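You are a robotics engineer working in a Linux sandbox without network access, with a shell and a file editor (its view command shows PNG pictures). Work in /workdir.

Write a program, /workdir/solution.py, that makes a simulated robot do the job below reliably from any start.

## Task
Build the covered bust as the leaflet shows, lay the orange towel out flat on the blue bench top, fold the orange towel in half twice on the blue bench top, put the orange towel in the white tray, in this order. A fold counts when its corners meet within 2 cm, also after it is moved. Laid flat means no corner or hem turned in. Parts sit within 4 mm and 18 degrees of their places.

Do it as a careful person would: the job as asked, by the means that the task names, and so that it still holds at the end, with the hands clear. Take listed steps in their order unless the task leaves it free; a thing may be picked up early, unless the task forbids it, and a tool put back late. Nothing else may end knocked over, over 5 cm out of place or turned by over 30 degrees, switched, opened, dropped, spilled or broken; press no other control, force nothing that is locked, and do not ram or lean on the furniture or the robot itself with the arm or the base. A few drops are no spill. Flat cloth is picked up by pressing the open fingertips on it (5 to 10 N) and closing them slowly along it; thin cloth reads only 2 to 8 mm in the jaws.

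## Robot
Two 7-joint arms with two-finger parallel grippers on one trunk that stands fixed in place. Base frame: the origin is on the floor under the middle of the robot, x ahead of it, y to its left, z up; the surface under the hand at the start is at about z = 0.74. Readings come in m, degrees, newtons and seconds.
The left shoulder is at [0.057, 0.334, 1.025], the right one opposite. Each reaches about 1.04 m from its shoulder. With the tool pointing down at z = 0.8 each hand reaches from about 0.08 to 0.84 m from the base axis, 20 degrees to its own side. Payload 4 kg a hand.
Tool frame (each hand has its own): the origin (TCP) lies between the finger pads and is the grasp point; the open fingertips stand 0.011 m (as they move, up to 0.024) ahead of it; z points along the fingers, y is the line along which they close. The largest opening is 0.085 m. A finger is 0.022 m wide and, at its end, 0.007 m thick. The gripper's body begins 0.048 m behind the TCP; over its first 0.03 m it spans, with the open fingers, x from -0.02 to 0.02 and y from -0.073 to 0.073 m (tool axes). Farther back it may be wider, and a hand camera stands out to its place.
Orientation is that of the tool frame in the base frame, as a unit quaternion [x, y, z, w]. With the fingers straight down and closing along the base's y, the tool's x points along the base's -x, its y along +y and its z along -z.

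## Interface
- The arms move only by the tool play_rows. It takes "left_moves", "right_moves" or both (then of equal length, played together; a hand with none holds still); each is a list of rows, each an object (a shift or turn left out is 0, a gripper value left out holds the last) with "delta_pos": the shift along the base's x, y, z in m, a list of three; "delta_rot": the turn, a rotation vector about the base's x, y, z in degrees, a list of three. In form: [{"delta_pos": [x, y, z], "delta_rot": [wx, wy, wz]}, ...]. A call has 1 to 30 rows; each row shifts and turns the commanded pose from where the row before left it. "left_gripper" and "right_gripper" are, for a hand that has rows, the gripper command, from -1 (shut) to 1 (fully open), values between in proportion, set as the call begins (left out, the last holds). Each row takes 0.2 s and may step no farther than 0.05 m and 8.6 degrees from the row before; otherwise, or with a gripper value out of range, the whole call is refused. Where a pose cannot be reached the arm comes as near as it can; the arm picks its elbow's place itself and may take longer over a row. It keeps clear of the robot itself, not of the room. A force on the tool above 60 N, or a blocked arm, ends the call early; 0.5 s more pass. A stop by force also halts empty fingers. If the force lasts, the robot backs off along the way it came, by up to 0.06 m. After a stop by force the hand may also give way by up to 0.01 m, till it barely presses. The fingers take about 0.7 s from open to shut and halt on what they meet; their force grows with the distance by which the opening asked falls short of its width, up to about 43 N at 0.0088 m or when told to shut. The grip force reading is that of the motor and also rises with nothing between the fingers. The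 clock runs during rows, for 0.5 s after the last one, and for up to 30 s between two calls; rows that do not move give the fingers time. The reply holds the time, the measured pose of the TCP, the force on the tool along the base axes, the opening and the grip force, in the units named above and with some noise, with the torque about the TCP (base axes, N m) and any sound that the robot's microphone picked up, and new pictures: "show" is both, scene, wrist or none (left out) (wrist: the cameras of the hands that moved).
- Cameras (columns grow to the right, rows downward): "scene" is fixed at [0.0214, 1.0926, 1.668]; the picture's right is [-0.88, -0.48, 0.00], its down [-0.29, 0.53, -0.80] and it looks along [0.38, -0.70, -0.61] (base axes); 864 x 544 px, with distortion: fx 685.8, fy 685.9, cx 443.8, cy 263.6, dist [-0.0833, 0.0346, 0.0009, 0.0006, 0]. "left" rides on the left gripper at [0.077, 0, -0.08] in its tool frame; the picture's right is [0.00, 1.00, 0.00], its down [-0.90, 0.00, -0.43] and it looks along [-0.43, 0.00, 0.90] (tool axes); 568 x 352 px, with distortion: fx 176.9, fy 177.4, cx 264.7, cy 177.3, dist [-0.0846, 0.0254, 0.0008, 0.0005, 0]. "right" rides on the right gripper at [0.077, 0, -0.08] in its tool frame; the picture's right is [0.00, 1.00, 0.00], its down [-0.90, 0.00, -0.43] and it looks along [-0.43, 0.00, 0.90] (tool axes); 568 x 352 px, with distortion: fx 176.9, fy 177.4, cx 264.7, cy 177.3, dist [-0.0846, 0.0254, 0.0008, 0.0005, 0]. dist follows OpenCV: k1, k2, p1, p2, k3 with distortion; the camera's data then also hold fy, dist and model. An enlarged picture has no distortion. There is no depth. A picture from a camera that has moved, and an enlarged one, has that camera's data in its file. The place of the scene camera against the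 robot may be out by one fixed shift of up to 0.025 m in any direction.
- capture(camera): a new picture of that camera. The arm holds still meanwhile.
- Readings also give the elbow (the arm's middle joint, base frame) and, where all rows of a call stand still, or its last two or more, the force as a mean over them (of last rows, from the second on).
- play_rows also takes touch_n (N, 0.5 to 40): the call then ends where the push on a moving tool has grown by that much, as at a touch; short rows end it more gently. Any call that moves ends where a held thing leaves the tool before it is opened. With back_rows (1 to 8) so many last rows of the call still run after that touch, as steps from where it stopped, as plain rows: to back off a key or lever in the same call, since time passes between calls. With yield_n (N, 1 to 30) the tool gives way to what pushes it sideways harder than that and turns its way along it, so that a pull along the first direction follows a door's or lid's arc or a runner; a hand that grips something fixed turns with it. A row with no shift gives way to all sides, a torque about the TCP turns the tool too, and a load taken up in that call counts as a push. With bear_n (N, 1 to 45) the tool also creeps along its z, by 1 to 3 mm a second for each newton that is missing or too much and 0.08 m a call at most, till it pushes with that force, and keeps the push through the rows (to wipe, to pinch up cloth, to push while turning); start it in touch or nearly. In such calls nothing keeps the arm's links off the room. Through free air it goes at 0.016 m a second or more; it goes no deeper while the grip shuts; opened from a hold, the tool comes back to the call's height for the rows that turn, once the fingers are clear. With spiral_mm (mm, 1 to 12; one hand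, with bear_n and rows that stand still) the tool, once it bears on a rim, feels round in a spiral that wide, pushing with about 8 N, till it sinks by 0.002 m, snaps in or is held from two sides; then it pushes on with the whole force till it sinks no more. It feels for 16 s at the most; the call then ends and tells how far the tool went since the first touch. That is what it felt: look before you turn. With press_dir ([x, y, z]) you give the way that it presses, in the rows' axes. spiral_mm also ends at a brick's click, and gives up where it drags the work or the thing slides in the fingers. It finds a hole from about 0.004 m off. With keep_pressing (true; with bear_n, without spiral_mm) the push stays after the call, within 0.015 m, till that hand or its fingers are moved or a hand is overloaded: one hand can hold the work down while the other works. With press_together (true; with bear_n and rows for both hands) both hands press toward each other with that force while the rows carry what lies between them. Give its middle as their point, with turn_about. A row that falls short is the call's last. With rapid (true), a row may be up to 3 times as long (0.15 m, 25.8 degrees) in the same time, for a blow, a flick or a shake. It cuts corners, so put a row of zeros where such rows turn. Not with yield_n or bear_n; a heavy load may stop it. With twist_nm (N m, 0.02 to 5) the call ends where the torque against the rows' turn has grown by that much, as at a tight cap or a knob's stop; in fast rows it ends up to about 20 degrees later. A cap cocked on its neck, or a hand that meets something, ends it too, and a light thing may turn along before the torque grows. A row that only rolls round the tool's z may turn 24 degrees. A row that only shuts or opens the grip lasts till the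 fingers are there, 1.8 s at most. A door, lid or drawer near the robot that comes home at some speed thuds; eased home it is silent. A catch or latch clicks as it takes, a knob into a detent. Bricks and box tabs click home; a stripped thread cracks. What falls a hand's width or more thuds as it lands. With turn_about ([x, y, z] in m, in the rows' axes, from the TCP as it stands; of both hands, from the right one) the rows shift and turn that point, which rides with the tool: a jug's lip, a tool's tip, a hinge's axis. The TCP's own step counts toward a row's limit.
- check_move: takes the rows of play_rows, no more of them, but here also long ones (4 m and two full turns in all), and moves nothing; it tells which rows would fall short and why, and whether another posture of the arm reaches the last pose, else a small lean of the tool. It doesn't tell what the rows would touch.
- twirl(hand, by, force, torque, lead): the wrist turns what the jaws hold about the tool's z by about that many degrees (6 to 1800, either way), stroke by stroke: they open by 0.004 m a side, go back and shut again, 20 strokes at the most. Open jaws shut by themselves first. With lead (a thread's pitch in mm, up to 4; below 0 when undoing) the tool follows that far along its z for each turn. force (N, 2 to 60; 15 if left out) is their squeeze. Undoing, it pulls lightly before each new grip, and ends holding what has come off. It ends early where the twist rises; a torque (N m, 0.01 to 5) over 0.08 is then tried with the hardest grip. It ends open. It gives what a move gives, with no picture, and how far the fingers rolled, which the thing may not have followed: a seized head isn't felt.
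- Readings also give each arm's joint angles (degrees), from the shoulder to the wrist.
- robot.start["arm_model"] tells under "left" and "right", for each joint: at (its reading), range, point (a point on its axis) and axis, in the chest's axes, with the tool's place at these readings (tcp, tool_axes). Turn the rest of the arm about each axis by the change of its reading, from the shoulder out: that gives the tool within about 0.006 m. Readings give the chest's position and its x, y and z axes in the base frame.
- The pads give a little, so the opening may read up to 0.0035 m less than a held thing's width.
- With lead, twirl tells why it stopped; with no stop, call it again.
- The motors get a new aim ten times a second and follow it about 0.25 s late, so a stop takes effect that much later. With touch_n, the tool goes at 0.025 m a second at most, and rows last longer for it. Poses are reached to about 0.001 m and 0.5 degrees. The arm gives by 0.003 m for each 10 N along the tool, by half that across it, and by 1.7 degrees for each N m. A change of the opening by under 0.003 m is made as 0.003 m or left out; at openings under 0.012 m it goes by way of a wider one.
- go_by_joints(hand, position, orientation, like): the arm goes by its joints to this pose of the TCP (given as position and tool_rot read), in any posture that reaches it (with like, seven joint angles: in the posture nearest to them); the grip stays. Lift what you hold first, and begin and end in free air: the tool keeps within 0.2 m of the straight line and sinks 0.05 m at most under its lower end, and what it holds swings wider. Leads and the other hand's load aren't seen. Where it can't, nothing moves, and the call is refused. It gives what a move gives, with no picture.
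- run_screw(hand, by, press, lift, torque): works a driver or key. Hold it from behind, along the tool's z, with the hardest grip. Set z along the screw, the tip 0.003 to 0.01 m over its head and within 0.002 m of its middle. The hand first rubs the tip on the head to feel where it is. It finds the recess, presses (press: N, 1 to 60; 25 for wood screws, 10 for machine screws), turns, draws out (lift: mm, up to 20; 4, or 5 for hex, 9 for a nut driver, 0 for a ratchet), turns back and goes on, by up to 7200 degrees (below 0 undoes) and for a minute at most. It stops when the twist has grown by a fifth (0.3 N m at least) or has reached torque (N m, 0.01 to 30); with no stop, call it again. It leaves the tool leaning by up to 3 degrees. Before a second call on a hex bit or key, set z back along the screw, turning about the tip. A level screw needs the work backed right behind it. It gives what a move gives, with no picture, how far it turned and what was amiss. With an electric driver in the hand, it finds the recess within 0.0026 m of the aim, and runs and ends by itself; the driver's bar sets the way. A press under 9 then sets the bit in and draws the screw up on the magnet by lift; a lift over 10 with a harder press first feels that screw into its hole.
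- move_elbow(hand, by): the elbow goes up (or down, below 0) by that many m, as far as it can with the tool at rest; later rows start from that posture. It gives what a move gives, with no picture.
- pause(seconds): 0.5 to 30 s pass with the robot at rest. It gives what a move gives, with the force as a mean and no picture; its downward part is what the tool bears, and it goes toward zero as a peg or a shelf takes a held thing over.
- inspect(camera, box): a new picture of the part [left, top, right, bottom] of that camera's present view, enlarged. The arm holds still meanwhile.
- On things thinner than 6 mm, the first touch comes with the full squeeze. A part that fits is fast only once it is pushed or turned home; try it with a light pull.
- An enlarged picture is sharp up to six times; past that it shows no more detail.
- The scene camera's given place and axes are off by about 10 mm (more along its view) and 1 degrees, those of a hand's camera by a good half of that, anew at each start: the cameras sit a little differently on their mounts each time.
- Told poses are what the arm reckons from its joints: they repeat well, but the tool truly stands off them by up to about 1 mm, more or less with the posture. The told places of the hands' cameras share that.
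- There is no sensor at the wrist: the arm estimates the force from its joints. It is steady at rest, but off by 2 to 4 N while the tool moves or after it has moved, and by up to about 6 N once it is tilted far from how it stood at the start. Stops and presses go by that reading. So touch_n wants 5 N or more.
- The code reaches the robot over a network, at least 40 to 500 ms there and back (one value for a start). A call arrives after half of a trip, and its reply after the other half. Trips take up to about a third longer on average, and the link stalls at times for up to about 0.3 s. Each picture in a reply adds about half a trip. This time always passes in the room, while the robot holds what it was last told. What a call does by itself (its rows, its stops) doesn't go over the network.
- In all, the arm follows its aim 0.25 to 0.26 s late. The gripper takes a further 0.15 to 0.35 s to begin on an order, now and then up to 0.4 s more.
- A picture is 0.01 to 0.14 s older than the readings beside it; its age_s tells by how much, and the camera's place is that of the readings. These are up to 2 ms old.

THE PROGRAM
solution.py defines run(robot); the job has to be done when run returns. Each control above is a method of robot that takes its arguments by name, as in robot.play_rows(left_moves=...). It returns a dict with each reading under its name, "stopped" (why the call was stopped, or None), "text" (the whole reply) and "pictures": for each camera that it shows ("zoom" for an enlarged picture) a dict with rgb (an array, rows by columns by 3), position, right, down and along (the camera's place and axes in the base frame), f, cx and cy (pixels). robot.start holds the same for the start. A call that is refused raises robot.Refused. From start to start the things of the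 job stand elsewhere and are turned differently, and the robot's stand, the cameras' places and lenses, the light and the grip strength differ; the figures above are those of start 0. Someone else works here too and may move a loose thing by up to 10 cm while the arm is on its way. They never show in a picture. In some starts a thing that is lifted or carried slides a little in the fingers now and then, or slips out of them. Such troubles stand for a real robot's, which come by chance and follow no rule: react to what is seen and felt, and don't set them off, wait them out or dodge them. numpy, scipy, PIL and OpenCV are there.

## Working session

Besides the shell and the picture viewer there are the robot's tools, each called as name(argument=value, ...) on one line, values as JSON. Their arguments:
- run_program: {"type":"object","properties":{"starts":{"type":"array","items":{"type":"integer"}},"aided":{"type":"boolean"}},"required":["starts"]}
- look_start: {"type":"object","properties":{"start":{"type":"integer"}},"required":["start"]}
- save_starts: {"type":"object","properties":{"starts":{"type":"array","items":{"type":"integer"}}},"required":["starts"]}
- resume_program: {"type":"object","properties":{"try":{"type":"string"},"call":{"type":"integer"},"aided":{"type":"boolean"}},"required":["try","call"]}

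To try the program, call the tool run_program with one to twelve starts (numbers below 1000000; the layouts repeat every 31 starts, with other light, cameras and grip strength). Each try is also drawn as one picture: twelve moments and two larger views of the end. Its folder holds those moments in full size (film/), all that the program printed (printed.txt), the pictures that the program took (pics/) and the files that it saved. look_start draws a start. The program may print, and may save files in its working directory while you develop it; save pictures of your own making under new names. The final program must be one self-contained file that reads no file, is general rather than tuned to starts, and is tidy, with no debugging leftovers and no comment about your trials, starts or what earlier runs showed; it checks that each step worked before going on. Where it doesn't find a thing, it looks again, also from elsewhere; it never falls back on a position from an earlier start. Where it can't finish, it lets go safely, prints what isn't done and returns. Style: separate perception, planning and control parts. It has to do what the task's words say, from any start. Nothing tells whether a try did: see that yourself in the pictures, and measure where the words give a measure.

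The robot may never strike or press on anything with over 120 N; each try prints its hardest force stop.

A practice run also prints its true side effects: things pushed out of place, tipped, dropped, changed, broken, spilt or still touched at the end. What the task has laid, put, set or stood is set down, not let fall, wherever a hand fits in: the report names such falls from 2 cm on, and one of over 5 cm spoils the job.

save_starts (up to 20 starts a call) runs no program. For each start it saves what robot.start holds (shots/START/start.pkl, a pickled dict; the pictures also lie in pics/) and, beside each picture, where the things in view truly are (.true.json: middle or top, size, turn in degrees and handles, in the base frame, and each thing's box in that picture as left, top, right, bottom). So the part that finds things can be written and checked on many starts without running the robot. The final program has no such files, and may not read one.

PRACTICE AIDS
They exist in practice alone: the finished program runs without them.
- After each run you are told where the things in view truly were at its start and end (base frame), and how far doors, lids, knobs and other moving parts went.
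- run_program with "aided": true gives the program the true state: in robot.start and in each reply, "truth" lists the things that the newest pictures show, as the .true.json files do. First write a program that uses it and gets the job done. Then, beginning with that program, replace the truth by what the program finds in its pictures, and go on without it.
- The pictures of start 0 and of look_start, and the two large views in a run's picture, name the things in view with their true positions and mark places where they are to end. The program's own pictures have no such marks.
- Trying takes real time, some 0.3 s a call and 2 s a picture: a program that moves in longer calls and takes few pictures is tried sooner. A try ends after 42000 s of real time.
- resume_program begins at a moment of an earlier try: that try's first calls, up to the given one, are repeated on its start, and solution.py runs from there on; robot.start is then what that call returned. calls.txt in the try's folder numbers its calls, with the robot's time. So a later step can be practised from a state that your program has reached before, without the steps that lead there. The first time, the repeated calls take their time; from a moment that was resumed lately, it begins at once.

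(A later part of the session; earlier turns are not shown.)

```bash
cd /workdir && cat src/00_head.py src/10_camera.py src/45_cloth_plan.py
```

```text
"""Build the covered dog bust, spread and fold the orange towel, and put it in the white tray.

The file has four parts:
  perception  turns the hand cameras' pictures into places and shapes,
  planning    chooses grasps and paths from those,
  control     moves the arms and reads them,
  job         runs the steps in their order and checks each of them.
Lengths are in metres and angles in degrees, in the robot's base frame.
"""
from collections import namedtuple
from functools import cached_property
from itertools import combinations, islice, permutations, product

import cv2
import numpy as np
from scipy.ndimage import maximum_filter1d
from scipy.optimize import least_squares
from scipy.spatial import ConvexHull, cKDTree
from scipy.spatial.transform import Rotation

BENCH_Z = 0.74
SIDE = {"left": 1, "right": -1}
UP = np.array([0.0, 0.0, 1.0])


class Trouble(Exception):
    """A step that cannot be finished."""


def wrap(angle, period=360.0):
    return (angle + period / 2) % period - period / 2


def heading(vector):
    return float(np.degrees(np.arctan2(vector[1], vector[0])))


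def direction(angle):
    return np.array([np.cos(np.radians(angle)), np.sin(np.radians(angle))])


def turned(points, angle):
    """Points (x, y or x, y, z) turned about the vertical."""
    points = np.array(points, float)
    c, s = direction(angle)
    points[..., :2] = points[..., :2] @ np.array([[c, s], [-s, c]])
    return points


def unit(vector):
    return vector / max(np.linalg.norm(vector), 1e-9)


def at_height(xy, height):
    """The point that lies so high over the bench."""
    return np.array([xy[0], xy[1], BENCH_Z + height])


def tool_rotation(attitude):
    """Attitude is (yaw, lean to x, lean to y); all zero has the fingers down, closing along y."""
    yaw, lean_x, lean_y = attitude
    return (Rotation.from_rotvec([lean_y, -lean_x, 0], degrees=True)
            * Rotation.from_euler("z", yaw, degrees=True) * Rotation.from_quat([0, 1, 0, 0]))


def tool_attitude(rotation, near_yaw):
    x, y, z = rotation.apply(UP)
    lean = np.degrees(np.arctan2(np.hypot(x, y), -z)) * unit(np.array([x, y]))
    yaw = heading((Rotation.from_rotvec([-lean[1], lean[0], 0], degrees=True) * rotation).apply([-1, 0, 0]))
    return np.array([near_yaw + wrap(yaw - near_yaw), *lean])


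# ======================================================================================
# Perception: cameras
# ======================================================================================

CAMERA_PLACE = np.array([0.077, 0.0, -0.08])
CAMERA_AXES = np.array([[0.0, -0.903, -0.43], [1.0, 0.0, 0.0], [0.0, -0.43, 0.903]])

# Tests on redness, yellowness and lightness against the bench top.
MATERIALS = {
    "bench": lambda red, yellow, light: (yellow < 0.06) & (red < 0.06),
    "clear": lambda red, yellow, light: (yellow < 0.17) & (red < 0.08),
    "tint": lambda red, yellow, light: (yellow - red > 0.055) & (red < 0.07) & (yellow < 0.22),
    "stone": lambda red, yellow, light: ((yellow - red > 0.105) & (yellow > 0.17) & (red > 0.05) & (red < 0.3)
                                         & (light > -1.0)),
    "black": lambda red, yellow, light: (red > 0.08) & (red < 0.3) & (yellow - red < 0.14) & (light < 0.1),
    "white": lambda red, yellow, light: (red > 0.08) & (red < 0.3) & (yellow - red < 0.14) & (light > 0.4),
    "wood": lambda red, yellow, light: (red > 0.3) & (yellow < 0.9) & (yellow - red < 0.2),
    "brass": lambda red, yellow, light: (yellow > 0.7) & (red < 0.6 * yellow),
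    "orange": lambda red, yellow, light: (red > 0.6) & (yellow > 0.8),
    "cloth": lambda red, yellow, light: (red > 0.43) & (yellow > 0.42),
    "stripe": lambda red, yellow, light: (red <= 0.43) & (yellow > 0.2) & (light > 0.1),
}


def disc(width):
    return cv2.getStructuringElement(cv2.MORPH_ELLIPSE, (width, width))


class View:
    """An enlarged picture of a hand camera, corrected for the camera's seat on its mount and its colour cast."""

    def __init__(self, picture, mount, bench_tone=0.0):
        self.picture, self.bench_tone = picture, bench_tone
        self.rgb = np.ascontiguousarray(picture["rgb"], np.uint8)
        self.f = picture["f"]
        self.middle = np.array([picture["cx"], picture["cy"]])
        told = np.stack([picture["right"], picture["down"], picture["along"]], axis=1)
        self.origin = np.asarray(picture["position"]) + told @ mount[:3]
        self.axes = told @ Rotation.from_rotvec(mount[3:]).as_matrix()

    @cached_property
    def tone(self):
        """Logarithms of red over green, green over blue and brightness, each less the bench's."""
        red, green, blue = np.log(cv2.GaussianBlur(self.rgb.astype(np.float32), (0, 0), 1.2) + 3).transpose(2, 0, 1)
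        return np.dstack([red - green, green - blue, green]) - np.float32(self.bench_tone)

    def shows(self, material, least=5):
        """Mask of the patches of that material that are at least so many pixels wide."""
        mask = MATERIALS[material](*self.tone.transpose(2, 0, 1)).astype(np.uint8)
        return cv2.morphologyEx(mask, cv2.MORPH_OPEN, disc(least))

    def project(self, points):
        local = (np.asarray(points) - self.origin) @ self.axes
        return local[..., :2] / np.maximum(local[..., 2:], 1e-3) * self.f + self.middle

    def rays(self, pixels):
        flat = (np.asarray(pixels) - self.middle) / self.f
        rays = np.concatenate([flat, np.ones_like(flat[..., :1])], axis=-1) @ self.axes.T
        return rays / np.linalg.norm(rays, axis=-1, keepdims=True)

    def pixel_size(self, point):
        return (point - self.origin) @ self.axes[:, 2] / self.f

    def on_level(self, pixels, height=0.0):
        """Where the pixels' rays meet the level so high over the bench."""
        rays = self.rays(pixels)
        return self.origin[:2] + rays[..., :2] * (BENCH_Z + height - self.origin[2]) / rays[..., 2:]


def find_bench_tone(pictures):
    """The commonest tone among the bluer pixels, which is that of the bench top."""
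    tones = np.concatenate([View(picture, np.zeros(6)).tone[::6, ::6].reshape(-1, 3) for picture in pictures])
    blueness = -tones[:, :2].sum(axis=1)
    return np.median(tones[blueness > np.percentile(blueness, 85) - 0.08], axis=0)


def find_specks(rgb):
    """Pixels of the small light marks on a plain surface."""
    plain = cv2.medianBlur(rgb, 21).astype(np.float32)
    window = np.ones((15, 15), np.uint8)
    spread = (cv2.dilate(plain, window) - cv2.erode(plain, window)) / (plain + 15)
    even = spread.max(axis=2) < 0.16
    if not even.any():
        return np.zeros((0, 2))
    lift = (cv2.GaussianBlur(rgb[..., 0].astype(np.float32), (0, 0), 1.0) - plain[..., 0]) / (plain[..., 0] + 15)
    limit = max(0.09, 7 * np.median(np.abs(lift[even])))
    count, labels, stats, _ = cv2.connectedComponentsWithStats((lift > limit).astype(np.uint8))
    specks = []
    for label in range(1, count):
        left, top, width, height, area = stats[label]
        if not 3 <= area <= 200 or max(width, height) > 20:
            continue
        v, u = np.nonzero(labels[top:top + height, left:left + width] == label)
        v, u = v + top, u + left
        if even[v, u].all() and min(u.min(), v.min()) > 0 and u.max() < rgb.shape[1] - 1 and v.max() < rgb.shape[0] - 1:
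            weight = np.maximum(lift[v, u] - 0.4 * lift[v, u].max(), 0)
            specks.append([u @ weight / weight.sum(), v @ weight / weight.sum()])
    return np.reshape(specks, (-1, 2))


def fit_mount(stations):
    """The camera's shift and turn on its mount that make the bench's specks agree from all stations.

    A station is a list of pictures from one pose. Where too few specks agree, the camera is taken to sit as told.
    """
    seen = [[(picture, find_specks(np.ascontiguousarray(picture["rgb"], np.uint8))) for picture in pictures]
            for pictures in stations]
    seen = [station for station in seen if sum(len(specks) for _, specks in station) >= 5]
    couples = [(i, j) for i in range(len(seen)) for j in range(i)]

    def places(mount):
        return [np.concatenate([View(picture, mount).on_level(specks) for picture, specks in station])
                for station in seen]

    def misfit(mount):
        spots = places(mount)
        gaps = np.concatenate([(spots[i][a] - spots[j][b]).ravel() for i, j, a, b in matches])
        return np.r_[gaps / 0.0005, mount[:3] / 0.005, mount[3:] / 0.01]

    mount, matches = np.zeros(6), []
    spots = places(mount)
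    for i, j in couples:
        shifts = spots[i][:, None] - spots[j][None]
        a, b = np.nonzero(np.linalg.norm(shifts, axis=2) < 0.035)
        if len(a):
            agree = np.linalg.norm(shifts[a, b][:, None] - shifts[a, b][None], axis=2) < 0.003
            best = agree[agree.sum(axis=1).argmax()]
            if best.sum() >= 7:
                matches.append((i, j, a[best], b[best]))
    if len(matches) < 3:
        return np.zeros(6)
    for gate in (0.004, 0.003, 0.002):
        mount = least_squares(misfit, mount, loss="cauchy", x_scale=0.001).x
        spots, matches = places(mount), []
        for i, j in couples:
            gaps, nearest = cKDTree(spots[j]).query(spots[i])
            matches.append((i, j, np.nonzero(gaps < gate)[0], nearest[gaps < gate]))
    if sum(len(match[2]) for match in matches) < 40:
        return np.zeros(6)
    return least_squares(misfit, mount, loss="soft_l1", x_scale=0.001).x

# ======================================================================================
# Planning: pinches of the towel and the paths that lay it
# ======================================================================================

PINCH_OPENING = 0.038
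PINCH_DEPTH = 0.035
PINCH_INSET = 0.013
HEM_MARGIN = 0.045
STROKE = 0.045
SHUT_FINGERTIP = 0.0238
# spot: where the fingers meet; inward: from the edge into the cloth, where only the outer finger is to move, else zero
Pinch = namedtuple("Pinch", "spot inward opening", defaults=(np.zeros(2), PINCH_OPENING))
# front: the x of the bench's front edge; middle: the y about which the towel is laid; columns: what stands round it
Site = namedtuple("Site", "front middle columns")


def find_site(plan, columns):
    """The strip of the bench, from its front edge on, that has room for the open towel and suits both arms best."""
    spots = plan.grid.spots(plan.top)
    front = spots[np.abs(spots[:, 1]) < 0.1, 0].min()
    beside = columns[columns[:, 0] - columns[:, 2] < front + TOWEL_WIDTH + 0.02]
    middles = np.arange(-0.3, 0.2, 0.005)
    gaps = np.abs(middles[:, None] - beside[:, 1]) - beside[:, 2] - TOWEL_LENGTH / 2 - 0.2 * (beside[:, 3] - BENCH_Z)
    middle = middles[np.argmax(np.minimum(gaps.min(axis=1, initial=1.0), 0.04) - 0.1 * np.abs(middles))]
    return Site(front, middle, columns)


def fingertips_at(spot, attitude, height=0.0):
    """The waypoint that puts the lowest edge of the fingertips at that spot and height."""
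    along = tool_rotation(attitude).apply(UP)
    return at_height(spot, height + 0.011 * np.linalg.norm(along[:2])) - along * SHUT_FINGERTIP, attitude


def raised(waypoint, by):
    return waypoint[0] + by * UP, waypoint[1]


def shifted(waypoint, by):
    return waypoint[0] + np.r_[by, 0], waypoint[1]


def hand_over(hand, spot, height, yaw, site, lean=(0.0, 0.0)):
    """The waypoint with the fingertips there, leaned further if a tall neighbour or the arm's length asks for it."""
    azimuth = heading(spot - SHOULDER[hand][:2])
    yaw = azimuth + SIDE[hand] * np.clip(SIDE[hand] * (yaw - azimuth), 20, 305)
    tall = site.columns[site.columns[:, 3] > BENCH_Z + 0.1]
    toward = min(tall[:, :2] - spot, key=np.linalg.norm, default=np.zeros(2))
    for extra in range(0, 30, 5):
        waypoint = fingertips_at(spot, np.r_[yaw, lean + extra * unit(toward)], height)
        if clearance(waypoint, hand_balls(PINCH_OPENING), tall) > 0.018:
            break
    return fingertips_at(spot, leaned_to_reach(hand, *waypoint)[1], height)


def workable(paths, site, opening=PINCH_OPENING, gap=0.004):
    """Whether all waypoints of the paths {hand: waypoints} are within reach and clear of the things round the site."""
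    return all(reachable(hand, *waypoint) and clearance(waypoint, hand_balls(opening), site.columns) > gap
               for hand, path in paths.items() for waypoint in path)


def open_fingers(pinch, waypoint):
    """Where the hand comes down for the pinch that ends at the waypoint."""
    return shifted(waypoint, -pinch.inward * pinch.opening / 2)


def approaches(holds):
    """Paths from high above down to where the open fingers are about to touch; holds are {hand: (pinch, waypoint)}."""
    return {hand: [leaned_to_reach(hand, *raised(open_fingers(*hold), by)) for by in (0.24, 0.11, 0.04, 0.007)]
            for hand, hold in holds.items()}


def pinch_waypoints(hand, pinch, site):
    """The ways (cost, waypoint) in which the hand can make the pinch with both fingertips level."""
    for turn, pitch in product((90, -90), range(-40, 41, 8)):
        yaw = heading(pinch.inward) + turn
        waypoint = fingertips_at(pinch.spot, unwound(hand, at_height(pinch.spot, 0), np.r_[yaw, pitch * direction(yaw)]))
        start = open_fingers(pinch, waypoint)
        if workable({hand: [start, raised(start, 0.05), raised(waypoint, 0.002)]}, site):
            yield abs(pitch) / 8, waypoint


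def corner_pinch(corner, hem=None):
    """A pinch across the corner's tip, or else square to that one of its hems."""
    if hem is None:
        inward = unit(corner.hems.sum(axis=0))
        return Pinch(corner.tip + (PINCH_DEPTH + 0.008) * inward, inward)
    along, other = corner.hems[hem], corner.hems[1 - hem]
    inward = unit(other - (other @ along) * along)
    return Pinch(corner.tip + PINCH_INSET * along + PINCH_DEPTH * other, inward)


def on_the_bench(pinch, site):
    return min(pinch.spot[0], pinch.spot[0] - pinch.opening * pinch.inward[0]) > site.front + 0.002


def hem_pinches(cloth):
    """Pairs of pinches (worth, pinches, short) on what may be one hem: at both its corners, or at one and farther along."""
    for one, two in combinations(cloth.corners, 2):
        length, line = np.linalg.norm(two.tip - one.tip), unit(two.tip - one.tip)
        hems = np.argmax(one.hems @ line), np.argmin(two.hems @ line)
        askew = np.degrees(np.arccos(np.clip([one.hems[hems[0]] @ line, -two.hems[hems[1]] @ line], -1, 1)))
        short = hems[0] == one.striped, hems[1] == two.striped
        full = TOWEL_WIDTH if short[0] else TOWEL_LENGTH
        worth = (np.sqrt(one.score * two.score) * np.exp(-(askew @ askew) / 50 ** 2)
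                 * np.interp(length / full, [0.5, 0.7, 0.9, 1.04, 1.1], [0, 0.6, 1, 1, 0])
                 * (0.1 if short[0] != short[1] else 0.7 if short[0] else 1) * (1 if hems[0] != hems[1] else 0.5))
        yield worth, [corner_pinch(one, hems[0]), corner_pinch(two, hems[1])], any(short)
    for corner, hem in product(cloth.corners, (0, 1)):
        points = cloth.hem_from(corner, hem)
        length = np.linalg.norm(points[-1] - corner.tip)
        if length > 0.14:
            first = corner_pinch(corner, hem)
            inward = turned(unit(points[-1] - points[-6]), 90)
            inward *= np.sign(inward @ first.inward)
            worth = corner.score * np.interp(length, [0.14, 0.25], [0.28, 0.38])
            yield worth, [first, Pinch(points[-3] + PINCH_DEPTH * inward, inward)], hem == corner.striped


def long_side_pinches(cloth):
    """Pairs of pinches (worth, pinches, short) at the ends of the near and the far side of a towel that lies open."""
    for side, inward in ((0, cloth.box.axes[0]), (2, -cloth.box.axes[0])):
        gaps, points = cloth.shortfall(side), np.linspace(*cloth.box.corners[side:side + 2], 25)
        ends = np.argmin(gaps[:3] + [0, 0.007, 0.014]), 24 - np.argmin(gaps[:-4:-1] + [0, 0.007, 0.014])
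        along = unit(points[-1] - points[0])
        tips = [cloth.outline[np.linalg.norm(cloth.outline - points[end], axis=1).argmin()] for end in ends]
        yield (1 - 8 * (gaps[0] + gaps[-1]),
               [Pinch(tip + way * PINCH_INSET * along + PINCH_DEPTH * inward, inward) for tip, way in zip(tips, (1, -1))], False)


def gap_between(waypoints):
    """The least gap between the two hands."""
    balls = hand_balls(PINCH_OPENING)
    left, right = (position + tool_rotation(attitude).apply(balls[:, :3]) for position, attitude in waypoints)
    return (np.linalg.norm(left[:, None] - right, axis=2) - balls[:, 3] - balls[:, 3:]).min()


def hoisting_paths(holds, site):
    """Paths that take two pinches up and side by side, with the pads facing the robot."""
    left, right = (holds[hand][0].spot for hand in SIDE)
    span, swing = np.linalg.norm(left - right), wrap(90 - heading(left - right))
    start, end = (left + right) / 2, np.array([site.front + 0.1, site.middle])
    paths = {hand: [] for hand in SIDE}
    for (hand, side), share in product(SIDE.items(), np.linspace(0, 1, 5)):
        pinch, (_, attitude) = holds[hand]
        turn = swing + wrap(-heading(pinch.inward) - swing, 180)
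        spot = start + share * (end - start) + side * span / 2 * direction(90 - (1 - share) * swing)
        paths[hand].append(hand_over(hand, spot, 0.08 + 0.24 * share, attitude[0] + share * turn, site, (1 - share) * attitude[1:]))
    return paths


def two_hand_holds(pinches, site):
    """Holds of two pinches and the hoisting paths on from them, the handiest first."""
    options = []
    for order in (pinches, pinches[::-1]):
        crossing = abs(wrap(heading(order[0].spot - order[1].spot) - 90))
        for ways in product(*(pinch_waypoints(hand, pinch, site) for hand, pinch in zip(SIDE, order))):
            gap = gap_between([waypoint for _, waypoint in ways])
            if crossing < 115 and gap > 0.012:
                holds = {hand: (pinch, waypoint) for hand, pinch, (_, waypoint) in zip(SIDE, order, ways)}
                options.append((sum(cost for cost, _ in ways) + crossing / 30 - 50 * min(gap, 0.06), holds))
    for _, holds in sorted(options, key=lambda option: option[0]):
        paths = hoisting_paths(holds, site)
        if workable(paths, site) and min(map(gap_between, zip(*paths.values()))) > 0.012:
            yield holds, paths


def paths_across_front(site, span, yaws, course):
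    """Paths of the two hands side by side through a course of (distance from the front edge, height)."""
    return {hand: [hand_over(hand, np.array([site.front + ahead, site.middle + side * span / 2]), height, yaws[hand], site)
                   for ahead, height in course] for hand, side in SIDE.items()}


def forward_paths(site, span, yaws):
    """Paths that lay a hanging sheet by drawing it up over the bench's front edge."""
    beyond = site.columns[np.abs(site.columns[:, 1] - site.middle) < span / 2 + 0.02]
    end = min(HEM_MARGIN + TOWEL_WIDTH - PINCH_DEPTH, beyond[:, 0].min(initial=2.0) - site.front - 0.04)
    course = [(-0.05, 0.28), (-0.05, 0.09), (0.03, 0.04), (0.14, 0.03), (end - 0.03, 0.02), (end, 0.005)]
    return paths_across_front(site, span, yaws, course)


def sideways_paths(site, span, yaws, inward):
    """Paths (and their way along y) that swing a hanging sheet round and lay it across the bench, the best first."""
    x = site.front + HEM_MARGIN + PINCH_INSET + max(span, 0.2) / 2
    course = [(0.5, -0.08, 0.37), (0.9, -0.17, 0.37), (1, -0.18, 0.33), (1, -0.11, 0.27), (1, 0, 0.16), (1, 0.12, 0.03), (1, 0.165, 0.005)]
    options = sorted(product((90, -90, 65, -65), (1, -1), (15, 30, 40)),
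                     key=lambda option: option[2] - abs(option[0]) + option[1] * (20 * turned(inward, option[0])[1] - 3))
    for swing, way, lean in options:
        paths = {hand: [hand_over(hand, [x, site.middle + way * ahead] + side * span / 2 * direction(90 + share * swing),
                                  height, yaws[hand] + share * swing, site, (0, -side * share * lean))
                        for share, ahead, height in course] for hand, side in SIDE.items()}
        if workable(paths, site):
            yield paths, way


def trailing_path(hand, start, middle, site):
    """The path that hangs the towel from one pinch and then lays it across the bench toward the hand's own side."""
    yaw, x = SIDE[hand] * 180, site.front + 0.135
    end = site.middle + (0.27 if hand == "left" else -0.16)
    above = [(middle + start[0][:2]) / 2, (middle + [x, site.middle]) / 2]
    return [raised(start, 0.06), hand_over(hand, above[0], 0.22, (2 * start[1][0] + yaw) / 3, site),
            hand_over(hand, above[1], 0.4, (start[1][0] + 2 * yaw) / 3, site),
            *(hand_over(hand, np.array([x, end - SIDE[hand] * back]), height, yaw, site)
              for back, height in ((0.43, 0.45), (0.42, 0.4), (0.35, 0.32), (0.2, 0.16), (0.07, 0.03), (0, 0.005)))]


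def one_hand_holds(cloth, site):
    """Holds by which to hang the towel from one hand, those at its own corners first."""
    pinches = [(corner.score, corner_pinch(corner)) for corner in cloth.corners]
    for point in cloth.outline[::40]:
        inward = unit(cloth.middle - point)
        pinches.append((np.linalg.norm(cloth.middle - point) - 0.3, Pinch(point + PINCH_DEPTH * inward, inward)))
    options = []
    for (score, pinch), hand in product(pinches, SIDE):
        for cost, waypoint in pinch_waypoints(hand, pinch, site) if on_the_bench(pinch, site) else ():
            trails = SIDE[hand] * turned(pinch.inward, SIDE[hand] * 180 - waypoint[1][0])[1] < 0
            options.append((cost - 10 * score - 2 * trails, {hand: (pinch, waypoint)}))
    return [holds for _, holds in sorted(options, key=lambda option: option[0])]


def corner_stroke(cloth, site, corner):
    """The hold (hand, waypoint) of one hand on the open towel, and the other's path that strokes that corner outward."""
    stroker, holder = ("left", "right") if corner in (0, 3) else ("right", "left")
    tip = cloth.box.corners[corner]
    way = unit(tip - cloth.middle)
    yaw = SIDE[stroker] * 90 + wrap(heading(way), 180)
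    start = min(-0.06, -0.035 - 2 * cloth.corner_gaps[corner])
    for end in np.arange(0.008, -0.025, -0.004):
        course = [(start - 0.02, 0.03), (start - 0.015, 0.012), (start, 0.0045), (end, 0.0045), (end, 0.05)]
        path = [hand_over(stroker, tip + ahead * way, height, yaw, site) for ahead, height in course]
        if workable({stroker: path}, site, 0.0):
            return holder, hand_over(holder, cloth.middle - 0.09 * way, 0, SIDE[holder] * 90, site), stroker, path
    return None


def smoothing_drag(cloth, site, suspect, tried):
    """A drag of the open towel away from its worst side, which unrolls what is turned under there; or None.

    Returns that side and, for each hand, the waypoint at which it presses and its shift. The suspect side goes first.
    """
    corners, axes, sides = cloth.box
    lacking = np.maximum([TOWEL_WIDTH, TOWEL_LENGTH] - sides, 0)
    missing = {side: cloth.shortfall(side).max() + lacking[side % 2] for side in {0, 1, 2, 3} - tried}
    for side in sorted(missing, key=lambda side: 0.003 * (side % 2) - 0.008 * (side == suspect) - missing[side]):
        way, leading = axes[side % 2] * (1 if side < 2 else -1), corners[[side - 2, side - 1]]
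        aims = dict(zip(SIDE, leading[np.argsort(-leading[:, 1])]))
        if side % 2:
            aims = {"left" if way[1] > 0 else "right": leading.mean(axis=0)}
        for length in np.arange(np.clip(2 * missing[side], 0.035, 0.07), 0.02, -0.01) if missing[side] > 0.008 else ():
            drags = {}
            for hand, aim in aims.items():
                aim = aim + [max(site.front + 0.012 - aim[0] - length * way[0], 0), 0]
                waypoint = hand_over(hand, cloth.nearest_inside(aim, 0.014), 0, SIDE[hand] * 90, site)
                drags[hand] = waypoint, length * way + 0.004 * SIDE[hand] * axes[1]
            if workable({hand: [start, shifted(start, by)] for hand, (start, by) in drags.items()}, site, 0.012, 0.008):
                return side, drags
    return None


# ======================================================================================
# Planning: the folds and the way into the tray
# ======================================================================================
# A fold pinches up the line of the crease, lets both halves hang in front of the bench and draws them back onto it.

FOLD_OPENING = 0.05
STOW_OPENING = 0.07
LAYER_LEAD = 0.002  # by how much each layer of the upper half is pinched nearer to its end, as it lies inside the bend
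Fold = namedtuple("Fold", "holds hoist lay")


def first_fold(cloth, site):
    """The fold along the towel's length."""
    corners, _ = cloth.quadrilateral
    ends = {"left": corners[[0, 3]].mean(axis=0), "right": corners[[1, 2]].mean(axis=0)}
    along, inset = unit(ends["left"] - ends["right"]), 0.017
    span, yaws = np.linalg.norm(ends["left"] - ends["right"]) - 2 * inset, {hand: 90 * side for hand, side in SIDE.items()}
    holds = {}
    for hand, side in SIDE.items():
        spot = ends[hand] - side * inset * along + LAYER_LEAD * turned(along, 90)
        holds[hand] = Pinch(spot, opening=FOLD_OPENING), hand_over(hand, spot, 0, heading(along) - 90 + yaws[hand], site)
    hoist = paths_across_front(site, span, yaws, [(-0.045, 0.16), (-0.045, 0.05)])
    return Fold(holds, {hand: [raised(holds[hand][1], 0.16), *hoist[hand]] for hand in SIDE},
                paths_across_front(site, span, yaws, [(0.02, 0.025), (0.14, 0.02), (0.17, 0.008)]))


def second_fold(cloth, site):
    """The fold across the halved towel. The left hand takes the near end of the crease and swings it to the left."""
    corners, _ = cloth.quadrilateral
    along = unit(corners[0] + corners[3] - corners[1] - corners[2])
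    middle, across = corners.mean(axis=0) - 2 * LAYER_LEAD * along, turned(along, -90)
    swing = -90 - heading(across)
    offsets = {"left": -0.0425, "right": 0.0565}  # well inside the open side, so that both layers are caught
    pitches, leans = {"left": 33, "right": -3}, {"left": 27, "right": -8}

    def waypoint(hand, centre, height, share):
        way = turned(across, share * swing)
        yaw = unwound(hand, at_height(middle, 0), np.r_[heading(across) + 180, 0, 0])[0] + share * swing
        lean = ((1 - share) * pitches[hand] + share * leans[hand]) * way
        return fingertips_at(centre + offsets[hand] * way, np.r_[yaw, lean], height)

    def paths(course):
        return {hand: [waypoint(hand, np.array([site.front + ahead, site.middle]), height, 1) for ahead, height in course]
                for hand in SIDE}

    holds = {hand: (Pinch(middle + offsets[hand] * across, opening=FOLD_OPENING), waypoint(hand, middle, 0, 0)) for hand in SIDE}
    hoist = paths([(-0.045, 0.22), (-0.045, 0.06)])
    return Fold(holds, {hand: [waypoint(hand, middle, 0.22, share) for share in (0, 0.5, 1)] + hoist[hand] for hand in SIDE},
                paths([(0.02, 0.03), (0.19, 0.025), (0.22, 0.012)]))


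def stowing(cloth, crease_side, tray, site):
    """The right hand's pinch of the folded towel, and the low path that draws it over the tray's rim.

    The fingers close along the crease, where the outer layer binds the others, so that none is drawn out.
    """
    corners, _ = cloth.quadrilateral
    edge = max((corners + np.roll(corners, 1, axis=0)) / 2 - corners.mean(axis=0), key=lambda edge: edge @ crease_side)
    ahead = unit(edge)
    crease, end = corners.mean(axis=0) + edge - 0.016 * ahead, placed([0, -0.068, 0], tray)[:2]
    length, way = np.linalg.norm(end - crease), unit(end - crease)
    path = []
    for gone_by in np.linspace(0, length, 15):
        spot = crease + gone_by * way
        lag = 2 * np.arctan(np.tan(np.radians(wrap(heading(ahead) - heading(way))) / 2) * np.exp(-gone_by / 0.09))
        height = np.interp(turned(spot - tray[:2], -tray[2])[1], [-0.068, -0.02, 0.04, 0.15, 0.22], [0.02, 0.043, 0.048, 0.048, 0.022])
        path.append(hand_over("right", spot, height if gone_by else 0, heading(way) + np.degrees(lag), site))
    return {"right": (Pinch(crease, opening=STOW_OPENING), path[0])}, {"right": [*path[1:], raised(path[-1], -0.011)]}
```

```bash
cd /workdir && cat src/70_towel.py src/80_run.py
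```

```text
# ======================================================================================
# Job: the towel
# ======================================================================================


class Towel:
    """Lays the towel out flat, folds it twice and puts it in the tray."""

    def __init__(self, place):
        self.place, self.arms = place, place.arms
        self.site = find_site(place.plan, place.obstacles())
        self.near = np.array([self.site.front + 0.22, self.site.middle])
        self.folds, self.crease_side, self.poor_lays = 0, None, 0
        self.held_side, self.dragged, self.ironed = None, set(), set()
        debug(f'site {self.site[:2]}')

    def fold_and_stow(self):
        """Look, and make the move that the towel is ready for. Where a fold has gone wrong, it is laid out anew."""
        for _ in range(60):
            cloth = self.see()
            if self.folds == 2 and cloth.lies_quartered():
                debug('QUARTERED')
                if self.place.plan.tray_holds(cloth.outline):
                    return
                self.stow(cloth)
            elif self.folds >= 1 and cloth.lies_halved() and self.fold(cloth, second_fold(cloth, self.site)):
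                self.folds = 2
            elif cloth.lies_flat() and self.fold(cloth, first_fold(cloth, self.site)):
                self.folds = 1
            else:
                self.spread(cloth)
        raise Trouble("the towel did not come to lie as it should")

    def view_from_above(self, spot, distance=0.45):
        """A view straight down on the spot, with the other hand out of the way."""
        arms, target = self.arms, at_height(spot, 0)
        hand = "left" if spot[1] > 0 else "right"
        outward = unit((target - SHOULDER[hand])[:2])
        goals = [viewpoint(target, np.r_[SIDE[hand] * 180, [10, 0] + lean * outward], distance, 10) for lean in range(0, 45, 5)]
        goal = {**HOME, hand: next((goal for goal in goals if reachable(hand, *goal)), goals[-1])}
        arms.follow({each: [leaned_to_reach(each, np.r_[arms.position(each)[:2], max(arms.position(each)[2], 1.0)],
                                            arms.attitude(each)), goal[each]] for each in SIDE}, opening=FULL_OPENING, rest=1)
        return arms.look(hand, target, 0.48 * distance)

    def see(self):
        """The towel as it lies now."""
        height = 0.002 * 2 ** self.folds + 0.004 * self.place.plan.tray_holds(self.near)
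        for distance in (0.45, 0.45, 0.55, 0.45):
            view = self.view_from_above(self.near, distance)
            cloth = Cloth(view, self.near, height)
            debug_view(view, cloth)
            if cloth.area > 0.006:
                self.near = (cloth.outline.min(axis=0) + cloth.outline.max(axis=0)) / 2
                if cloth.whole:
                    return cloth
            else:
                self.place.survey(SURVEY[:3])
                if self.place.plan.towel.any():
                    self.near = np.median(self.place.plan.grid.spots(self.place.plan.towel), axis=0)
        if cloth.area <= 0.006:
            raise Trouble("the towel was not found")
        return cloth

    def holding(self, hands):
        return all(0.0008 < self.arms.width(hand) < 0.02 for hand in hands)

    def come_down(self, cloth, holds):
        """Bring the open fingers to the cloth. False, with the hands still clear, if it has been moved meanwhile."""
        arms, paths = self.arms, approaches(holds)
        hand, (pinch, _) = next(iter(holds.items()))
        for idle in SIDE.keys() - holds.keys():
            arms.go(idle, *HOME[idle])
        if not arms.follow({hand: path[:2] for hand, path in paths.items()}, opening=pinch.opening, rest=1):
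            debug('hover short')
            arms.go_home()
            return False
        if not cloth.still_at(arms.look(hand, at_height(pinch.spot, 0), 0.06), pinch.spot):
            debug('towel moved')
            return False
        return arms.follow({hand: path[2:] for hand, path in paths.items()}, step=0.014)

    def take(self, cloth, holds):
        """Pinch the towel. False, with the fingers open again, if it was not caught."""
        arms = self.arms
        if not self.come_down(cloth, holds):
            return False
        arms.pinch({hand: pinch for hand, (pinch, _) in holds.items()})
        debug(f'pinched {[(hand, holds[hand][1][1], round(1000 * arms.width(hand), 1)) for hand in holds]}')
        if all(arms.width(hand) > 0.0014 for hand in holds):
            return True
        self.let_go(holds)
        return False

    def let_go(self, hands, outward=(0, 0), stroke=0.012):
        """Open so that the inner fingers stay, stroke the pinched fold outward as far as there is room, and rise."""
        arms, opening, outward = self.arms, 0.024, np.array(outward)
        starts = {hand: arms.waypoint(hand) for hand in hands}
        stroke = next((length for length in np.arange(stroke, 0, -0.004) if all(
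            clearance(shifted(start, length * outward), hand_balls(opening), self.site.columns) > 0.005 for start in starts.values())), 0)
        arms.follow({hand: [shifted(start, min(opening / 2, stroke) * outward)] for hand, start in starts.items()},
                    step=0.008, opening=opening, rest=2)
        arms.follow({hand: [raised(shifted(start, stroke * outward), by) for by in (0, 0.06)] for hand, start in starts.items()},
                    step=0.009)

    def laid_anew(self, near, held_side=None):
        self.near, self.held_side, self.dragged, self.ironed = near, held_side, set(), set()

    def trail(self, hand, middle):
        """Hang the towel from the hand and lay it across the bench. The other hand goes out of the way first."""
        arms = self.arms
        for idle in SIDE.keys() - {hand}:
            arms.follow({idle: [raised(arms.waypoint(idle), 0.06), HOME[idle]]}, opening=PINCH_OPENING)
        done = arms.follow({hand: trailing_path(hand, arms.waypoint(hand), middle, self.site)}, step=0.022, turn=6)
        debug(f'trailed {hand} {done} {arms.width(hand)}')
        self.laid_anew(arms.position(hand)[:2] - [0, SIDE[hand] * 0.2 * done])
        self.let_go([hand], (0, SIDE[hand]), STROKE)

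    def give_up_hold(self):
        """Lay down whatever the hands still hold."""
        holder = max(SIDE, key=lambda hand: self.holding([hand]))
        debug(f'give up {[self.arms.width(hand) for hand in SIDE]}')
        if self.holding([holder]):
            self.trail(holder, self.arms.position(holder)[:2])

    def stretch(self):
        """Draw the hands apart until the cloth between them is taut. Returns the span just short of that."""
        arms, step = self.arms, 0.008
        arms.grip(SIDE, 0, rest=3)
        slack = arms.tension()
        while self.holding(SIDE):
            span = np.linalg.norm(arms.position("left") - arms.position("right"))
            if span > 1.04 * TOWEL_LENGTH or arms.tension() - slack > 5:
                debug(f'stretched {span:.3f}')
                return span - step
            arms.follow({hand: [shifted(arms.waypoint(hand), [0, side * step / 2])] for hand, side in SIDE.items()}, rest=2)
        return np.inf

    def lay(self, span, inward, short):
        """Lay the sheet that hangs between the hands, with its long side across the bench."""
        arms, site = self.arms, self.site
        paths, outward, held_side = forward_paths(site, span, arms.yaw), (1, 0), 2
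        for sideways, way in sideways_paths(site, span, arms.yaw, inward) if short and span < 0.8 * TOWEL_LENGTH else ():
            if arms.can_follow(sideways):
                paths, outward, held_side = sideways, (0, way), 2 + way
                break
        done = arms.follow(paths, step=0.022, turn=6)
        debug(f'laid inward {inward} outward {outward} {done}')
        if done:
            self.let_go(SIDE, outward, STROKE)
            self.laid_anew(np.array([site.front + 0.18, site.middle]), held_side)
        return done

    def lay_by_hem(self, cloth, pinches, short):
        """Take the towel at both ends of a hem and lay it. False if the arms cannot do that."""
        arms = self.arms
        for holds, paths in islice(two_hand_holds(pinches, self.site), 20):
            if arms.can_follow({hand: path[::3] + paths[hand] for hand, path in approaches(holds).items()}):
                break
        else:
            return False
        if self.take(cloth, holds):
            span = self.stretch() if arms.follow(paths, step=0.025, turn=6) else np.inf
            pinch, (_, attitude) = holds["left"]
            if not (span < TOWEL_LENGTH and self.lay(span, turned(pinch.inward, arms.yaw["left"] - attitude[0]), short)):
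                self.give_up_hold()
        return True

    def lay_by_corner(self, cloth):
        """Hang the towel from one hand and lay it, so that its corners come to show."""
        for holds in one_hand_holds(cloth, self.site)[:12]:
            if self.arms.can_follow(approaches(holds)):
                if self.take(cloth, holds):
                    self.trail(*holds, cloth.middle)
                return

    def smooth(self, cloth):
        """Drag the open towel so that a hem or corner that lies under it rolls out. False if no such drag is left."""
        side, drags = smoothing_drag(cloth, self.site, self.held_side, self.dragged) or (None, None)
        if side is None or len(self.dragged) >= 3:
            return False
        holds = {hand: (Pinch(start[0][:2], opening=0.012), start) for hand, (start, _) in drags.items()}
        if self.come_down(cloth, holds):
            self.arms.drag({hand: shift for hand, (_, shift) in drags.items()}, 0.012)
            self.arms.follow({hand: [raised(self.arms.waypoint(hand), 0.05)] for hand in drags}, step=0.02)
            self.dragged.add(side)
            debug(f'dragged from side {side} {[1000 * shift for _, shift in drags.values()]}')
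        return True

    def iron(self, cloth):
        """Stroke a corner that is turned up outward, with the other hand holding the towel. False if none is left."""
        arms = self.arms
        for corner in np.argsort(-cloth.corner_gaps):
            plan = corner_stroke(cloth, self.site, corner)
            if cloth.corner_gaps[corner] > 0.006 and corner not in self.ironed and plan is not None:
                holder, hold, stroker, path = plan
                if self.come_down(cloth, {hand: (Pinch(start[0][:2], opening=0), start) for hand, start in ((holder, hold), (stroker, path[1]))}):
                    arms.hold_down(holder)
                    ok = arms.follow({stroker: path[1:]}, step=0.012)
                    arms.shift(holder, 0.05 * UP, step=0.02)
                    self.ironed.add(corner)
                    debug(f'ironed {corner} {ok} {1000 * cloth.corner_gaps}')
                return True
        return False

    def spread(self, cloth):
        """One move toward a flat towel: tidy it if it lies open, else lay it by a hem whose ends show, or by a corner."""
        remedies = (self.iron, self.smooth) if self.dragged else (self.smooth, self.iron)
        if cloth.lies_open() and any(remedy(cloth) for remedy in remedies):
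            return
        self.poor_lays = 0 if cloth.lies_open() else self.poor_lays + 1
        pairs = [pair for pair in (long_side_pinches if cloth.lies_open() else hem_pinches)(cloth)
                 if pair[0] > 0.15 and all(on_the_bench(pinch, self.site) for pinch in pair[1])]
        pairs.sort(key=lambda pair: 0.5 * (pair[1][0].spot[0] + pair[1][1].spot[0]) - pair[0])
        debug(f'pairs {[(round(float(odds), 2), np.round(1000 * np.r_[p[0].spot, p[1].spot]).astype(int).tolist(), int(s)) for odds, p, s in pairs[:2]]}')
        if self.poor_lays > 3 or self.folds == 2 or not any(self.lay_by_hem(cloth, *pair[1:]) for pair in pairs):
            self.lay_by_corner(cloth)
            self.poor_lays = 0
        self.folds = 0

    def fold(self, cloth, fold):
        """One try at that fold. False if the towel lies where the hands cannot make it."""
        arms = self.arms
        if not workable({hand: path[2:] for hand, path in approaches(fold.holds).items()}, self.site, FOLD_OPENING):
            debug('fold not workable')
            return False
        debug(f'FOLD {self.folds + 1}')
        if self.take(cloth, fold.holds):
            if arms.follow(fold.hoist, step=0.02, turn=6, rest=2) and arms.follow(fold.lay, step=0.015):
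                self.let_go(SIDE, (1, 0))
                self.laid_anew(np.array([self.site.front + 0.13, self.site.middle]))
                self.crease_side = direction(0)
            else:
                self.give_up_hold()
        return True

    def stow(self, cloth):
        """One try at drawing the folded towel into the tray by its crease."""
        arms = self.arms
        self.find_tray()
        holds, path = stowing(cloth, self.crease_side, self.place.plan.tray, self.site)
        if self.take(cloth, holds):
            arms.follow(path, step=0.015)
            self.crease_side = direction(arms.yaw["right"])
            self.near = arms.position("right")[:2] - 0.08 * self.crease_side
            arms.unpinch(holds, STOW_OPENING)
            arms.shift("right", 0.07 * UP, step=0.015)

    def find_tray(self):
        plan = self.place.plan
        if plan.tray is None or not plan.find_tray([self.view_from_above(plan.tray[:2])], 0.03):
            debug('tray not seen')
            self.place.survey()
        if self.place.plan.tray is None:
            raise Trouble("the tray was not found")
        debug(f'tray {self.place.plan.tray * [1000, 1000, 1]} {TRUTH["white tray"]["centre"]}')
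        self.site = self.site._replace(columns=self.place.obstacles())

# ======================================================================================
# Job: the whole of it
# ======================================================================================


def run(robot):
    arms = Arms(robot)
    place = Workplace(arms)
    bust = Bust(place)
    to_do = ["build the covered bust", "lay the towel flat, fold it twice and put it in the tray"]
    try:
        place.survey()
        bust.build()
        to_do.pop(0)
        arms.go_home()
        Towel(place).fold_and_stow()
        to_do.pop(0)
        arms.go_home()
        if not bust.covered():
            to_do.append("keep the bust covered")
            raise Trouble("the cover no longer shows on the stand")
        print("The covered bust is built, and the folded towel lies in the tray.")
    except (Trouble, robot.Refused) as trouble:
        print(f"Not done: {'; '.join(to_do)} ({trouble}).")
        arms.set_down()
    arms.go_home()
```

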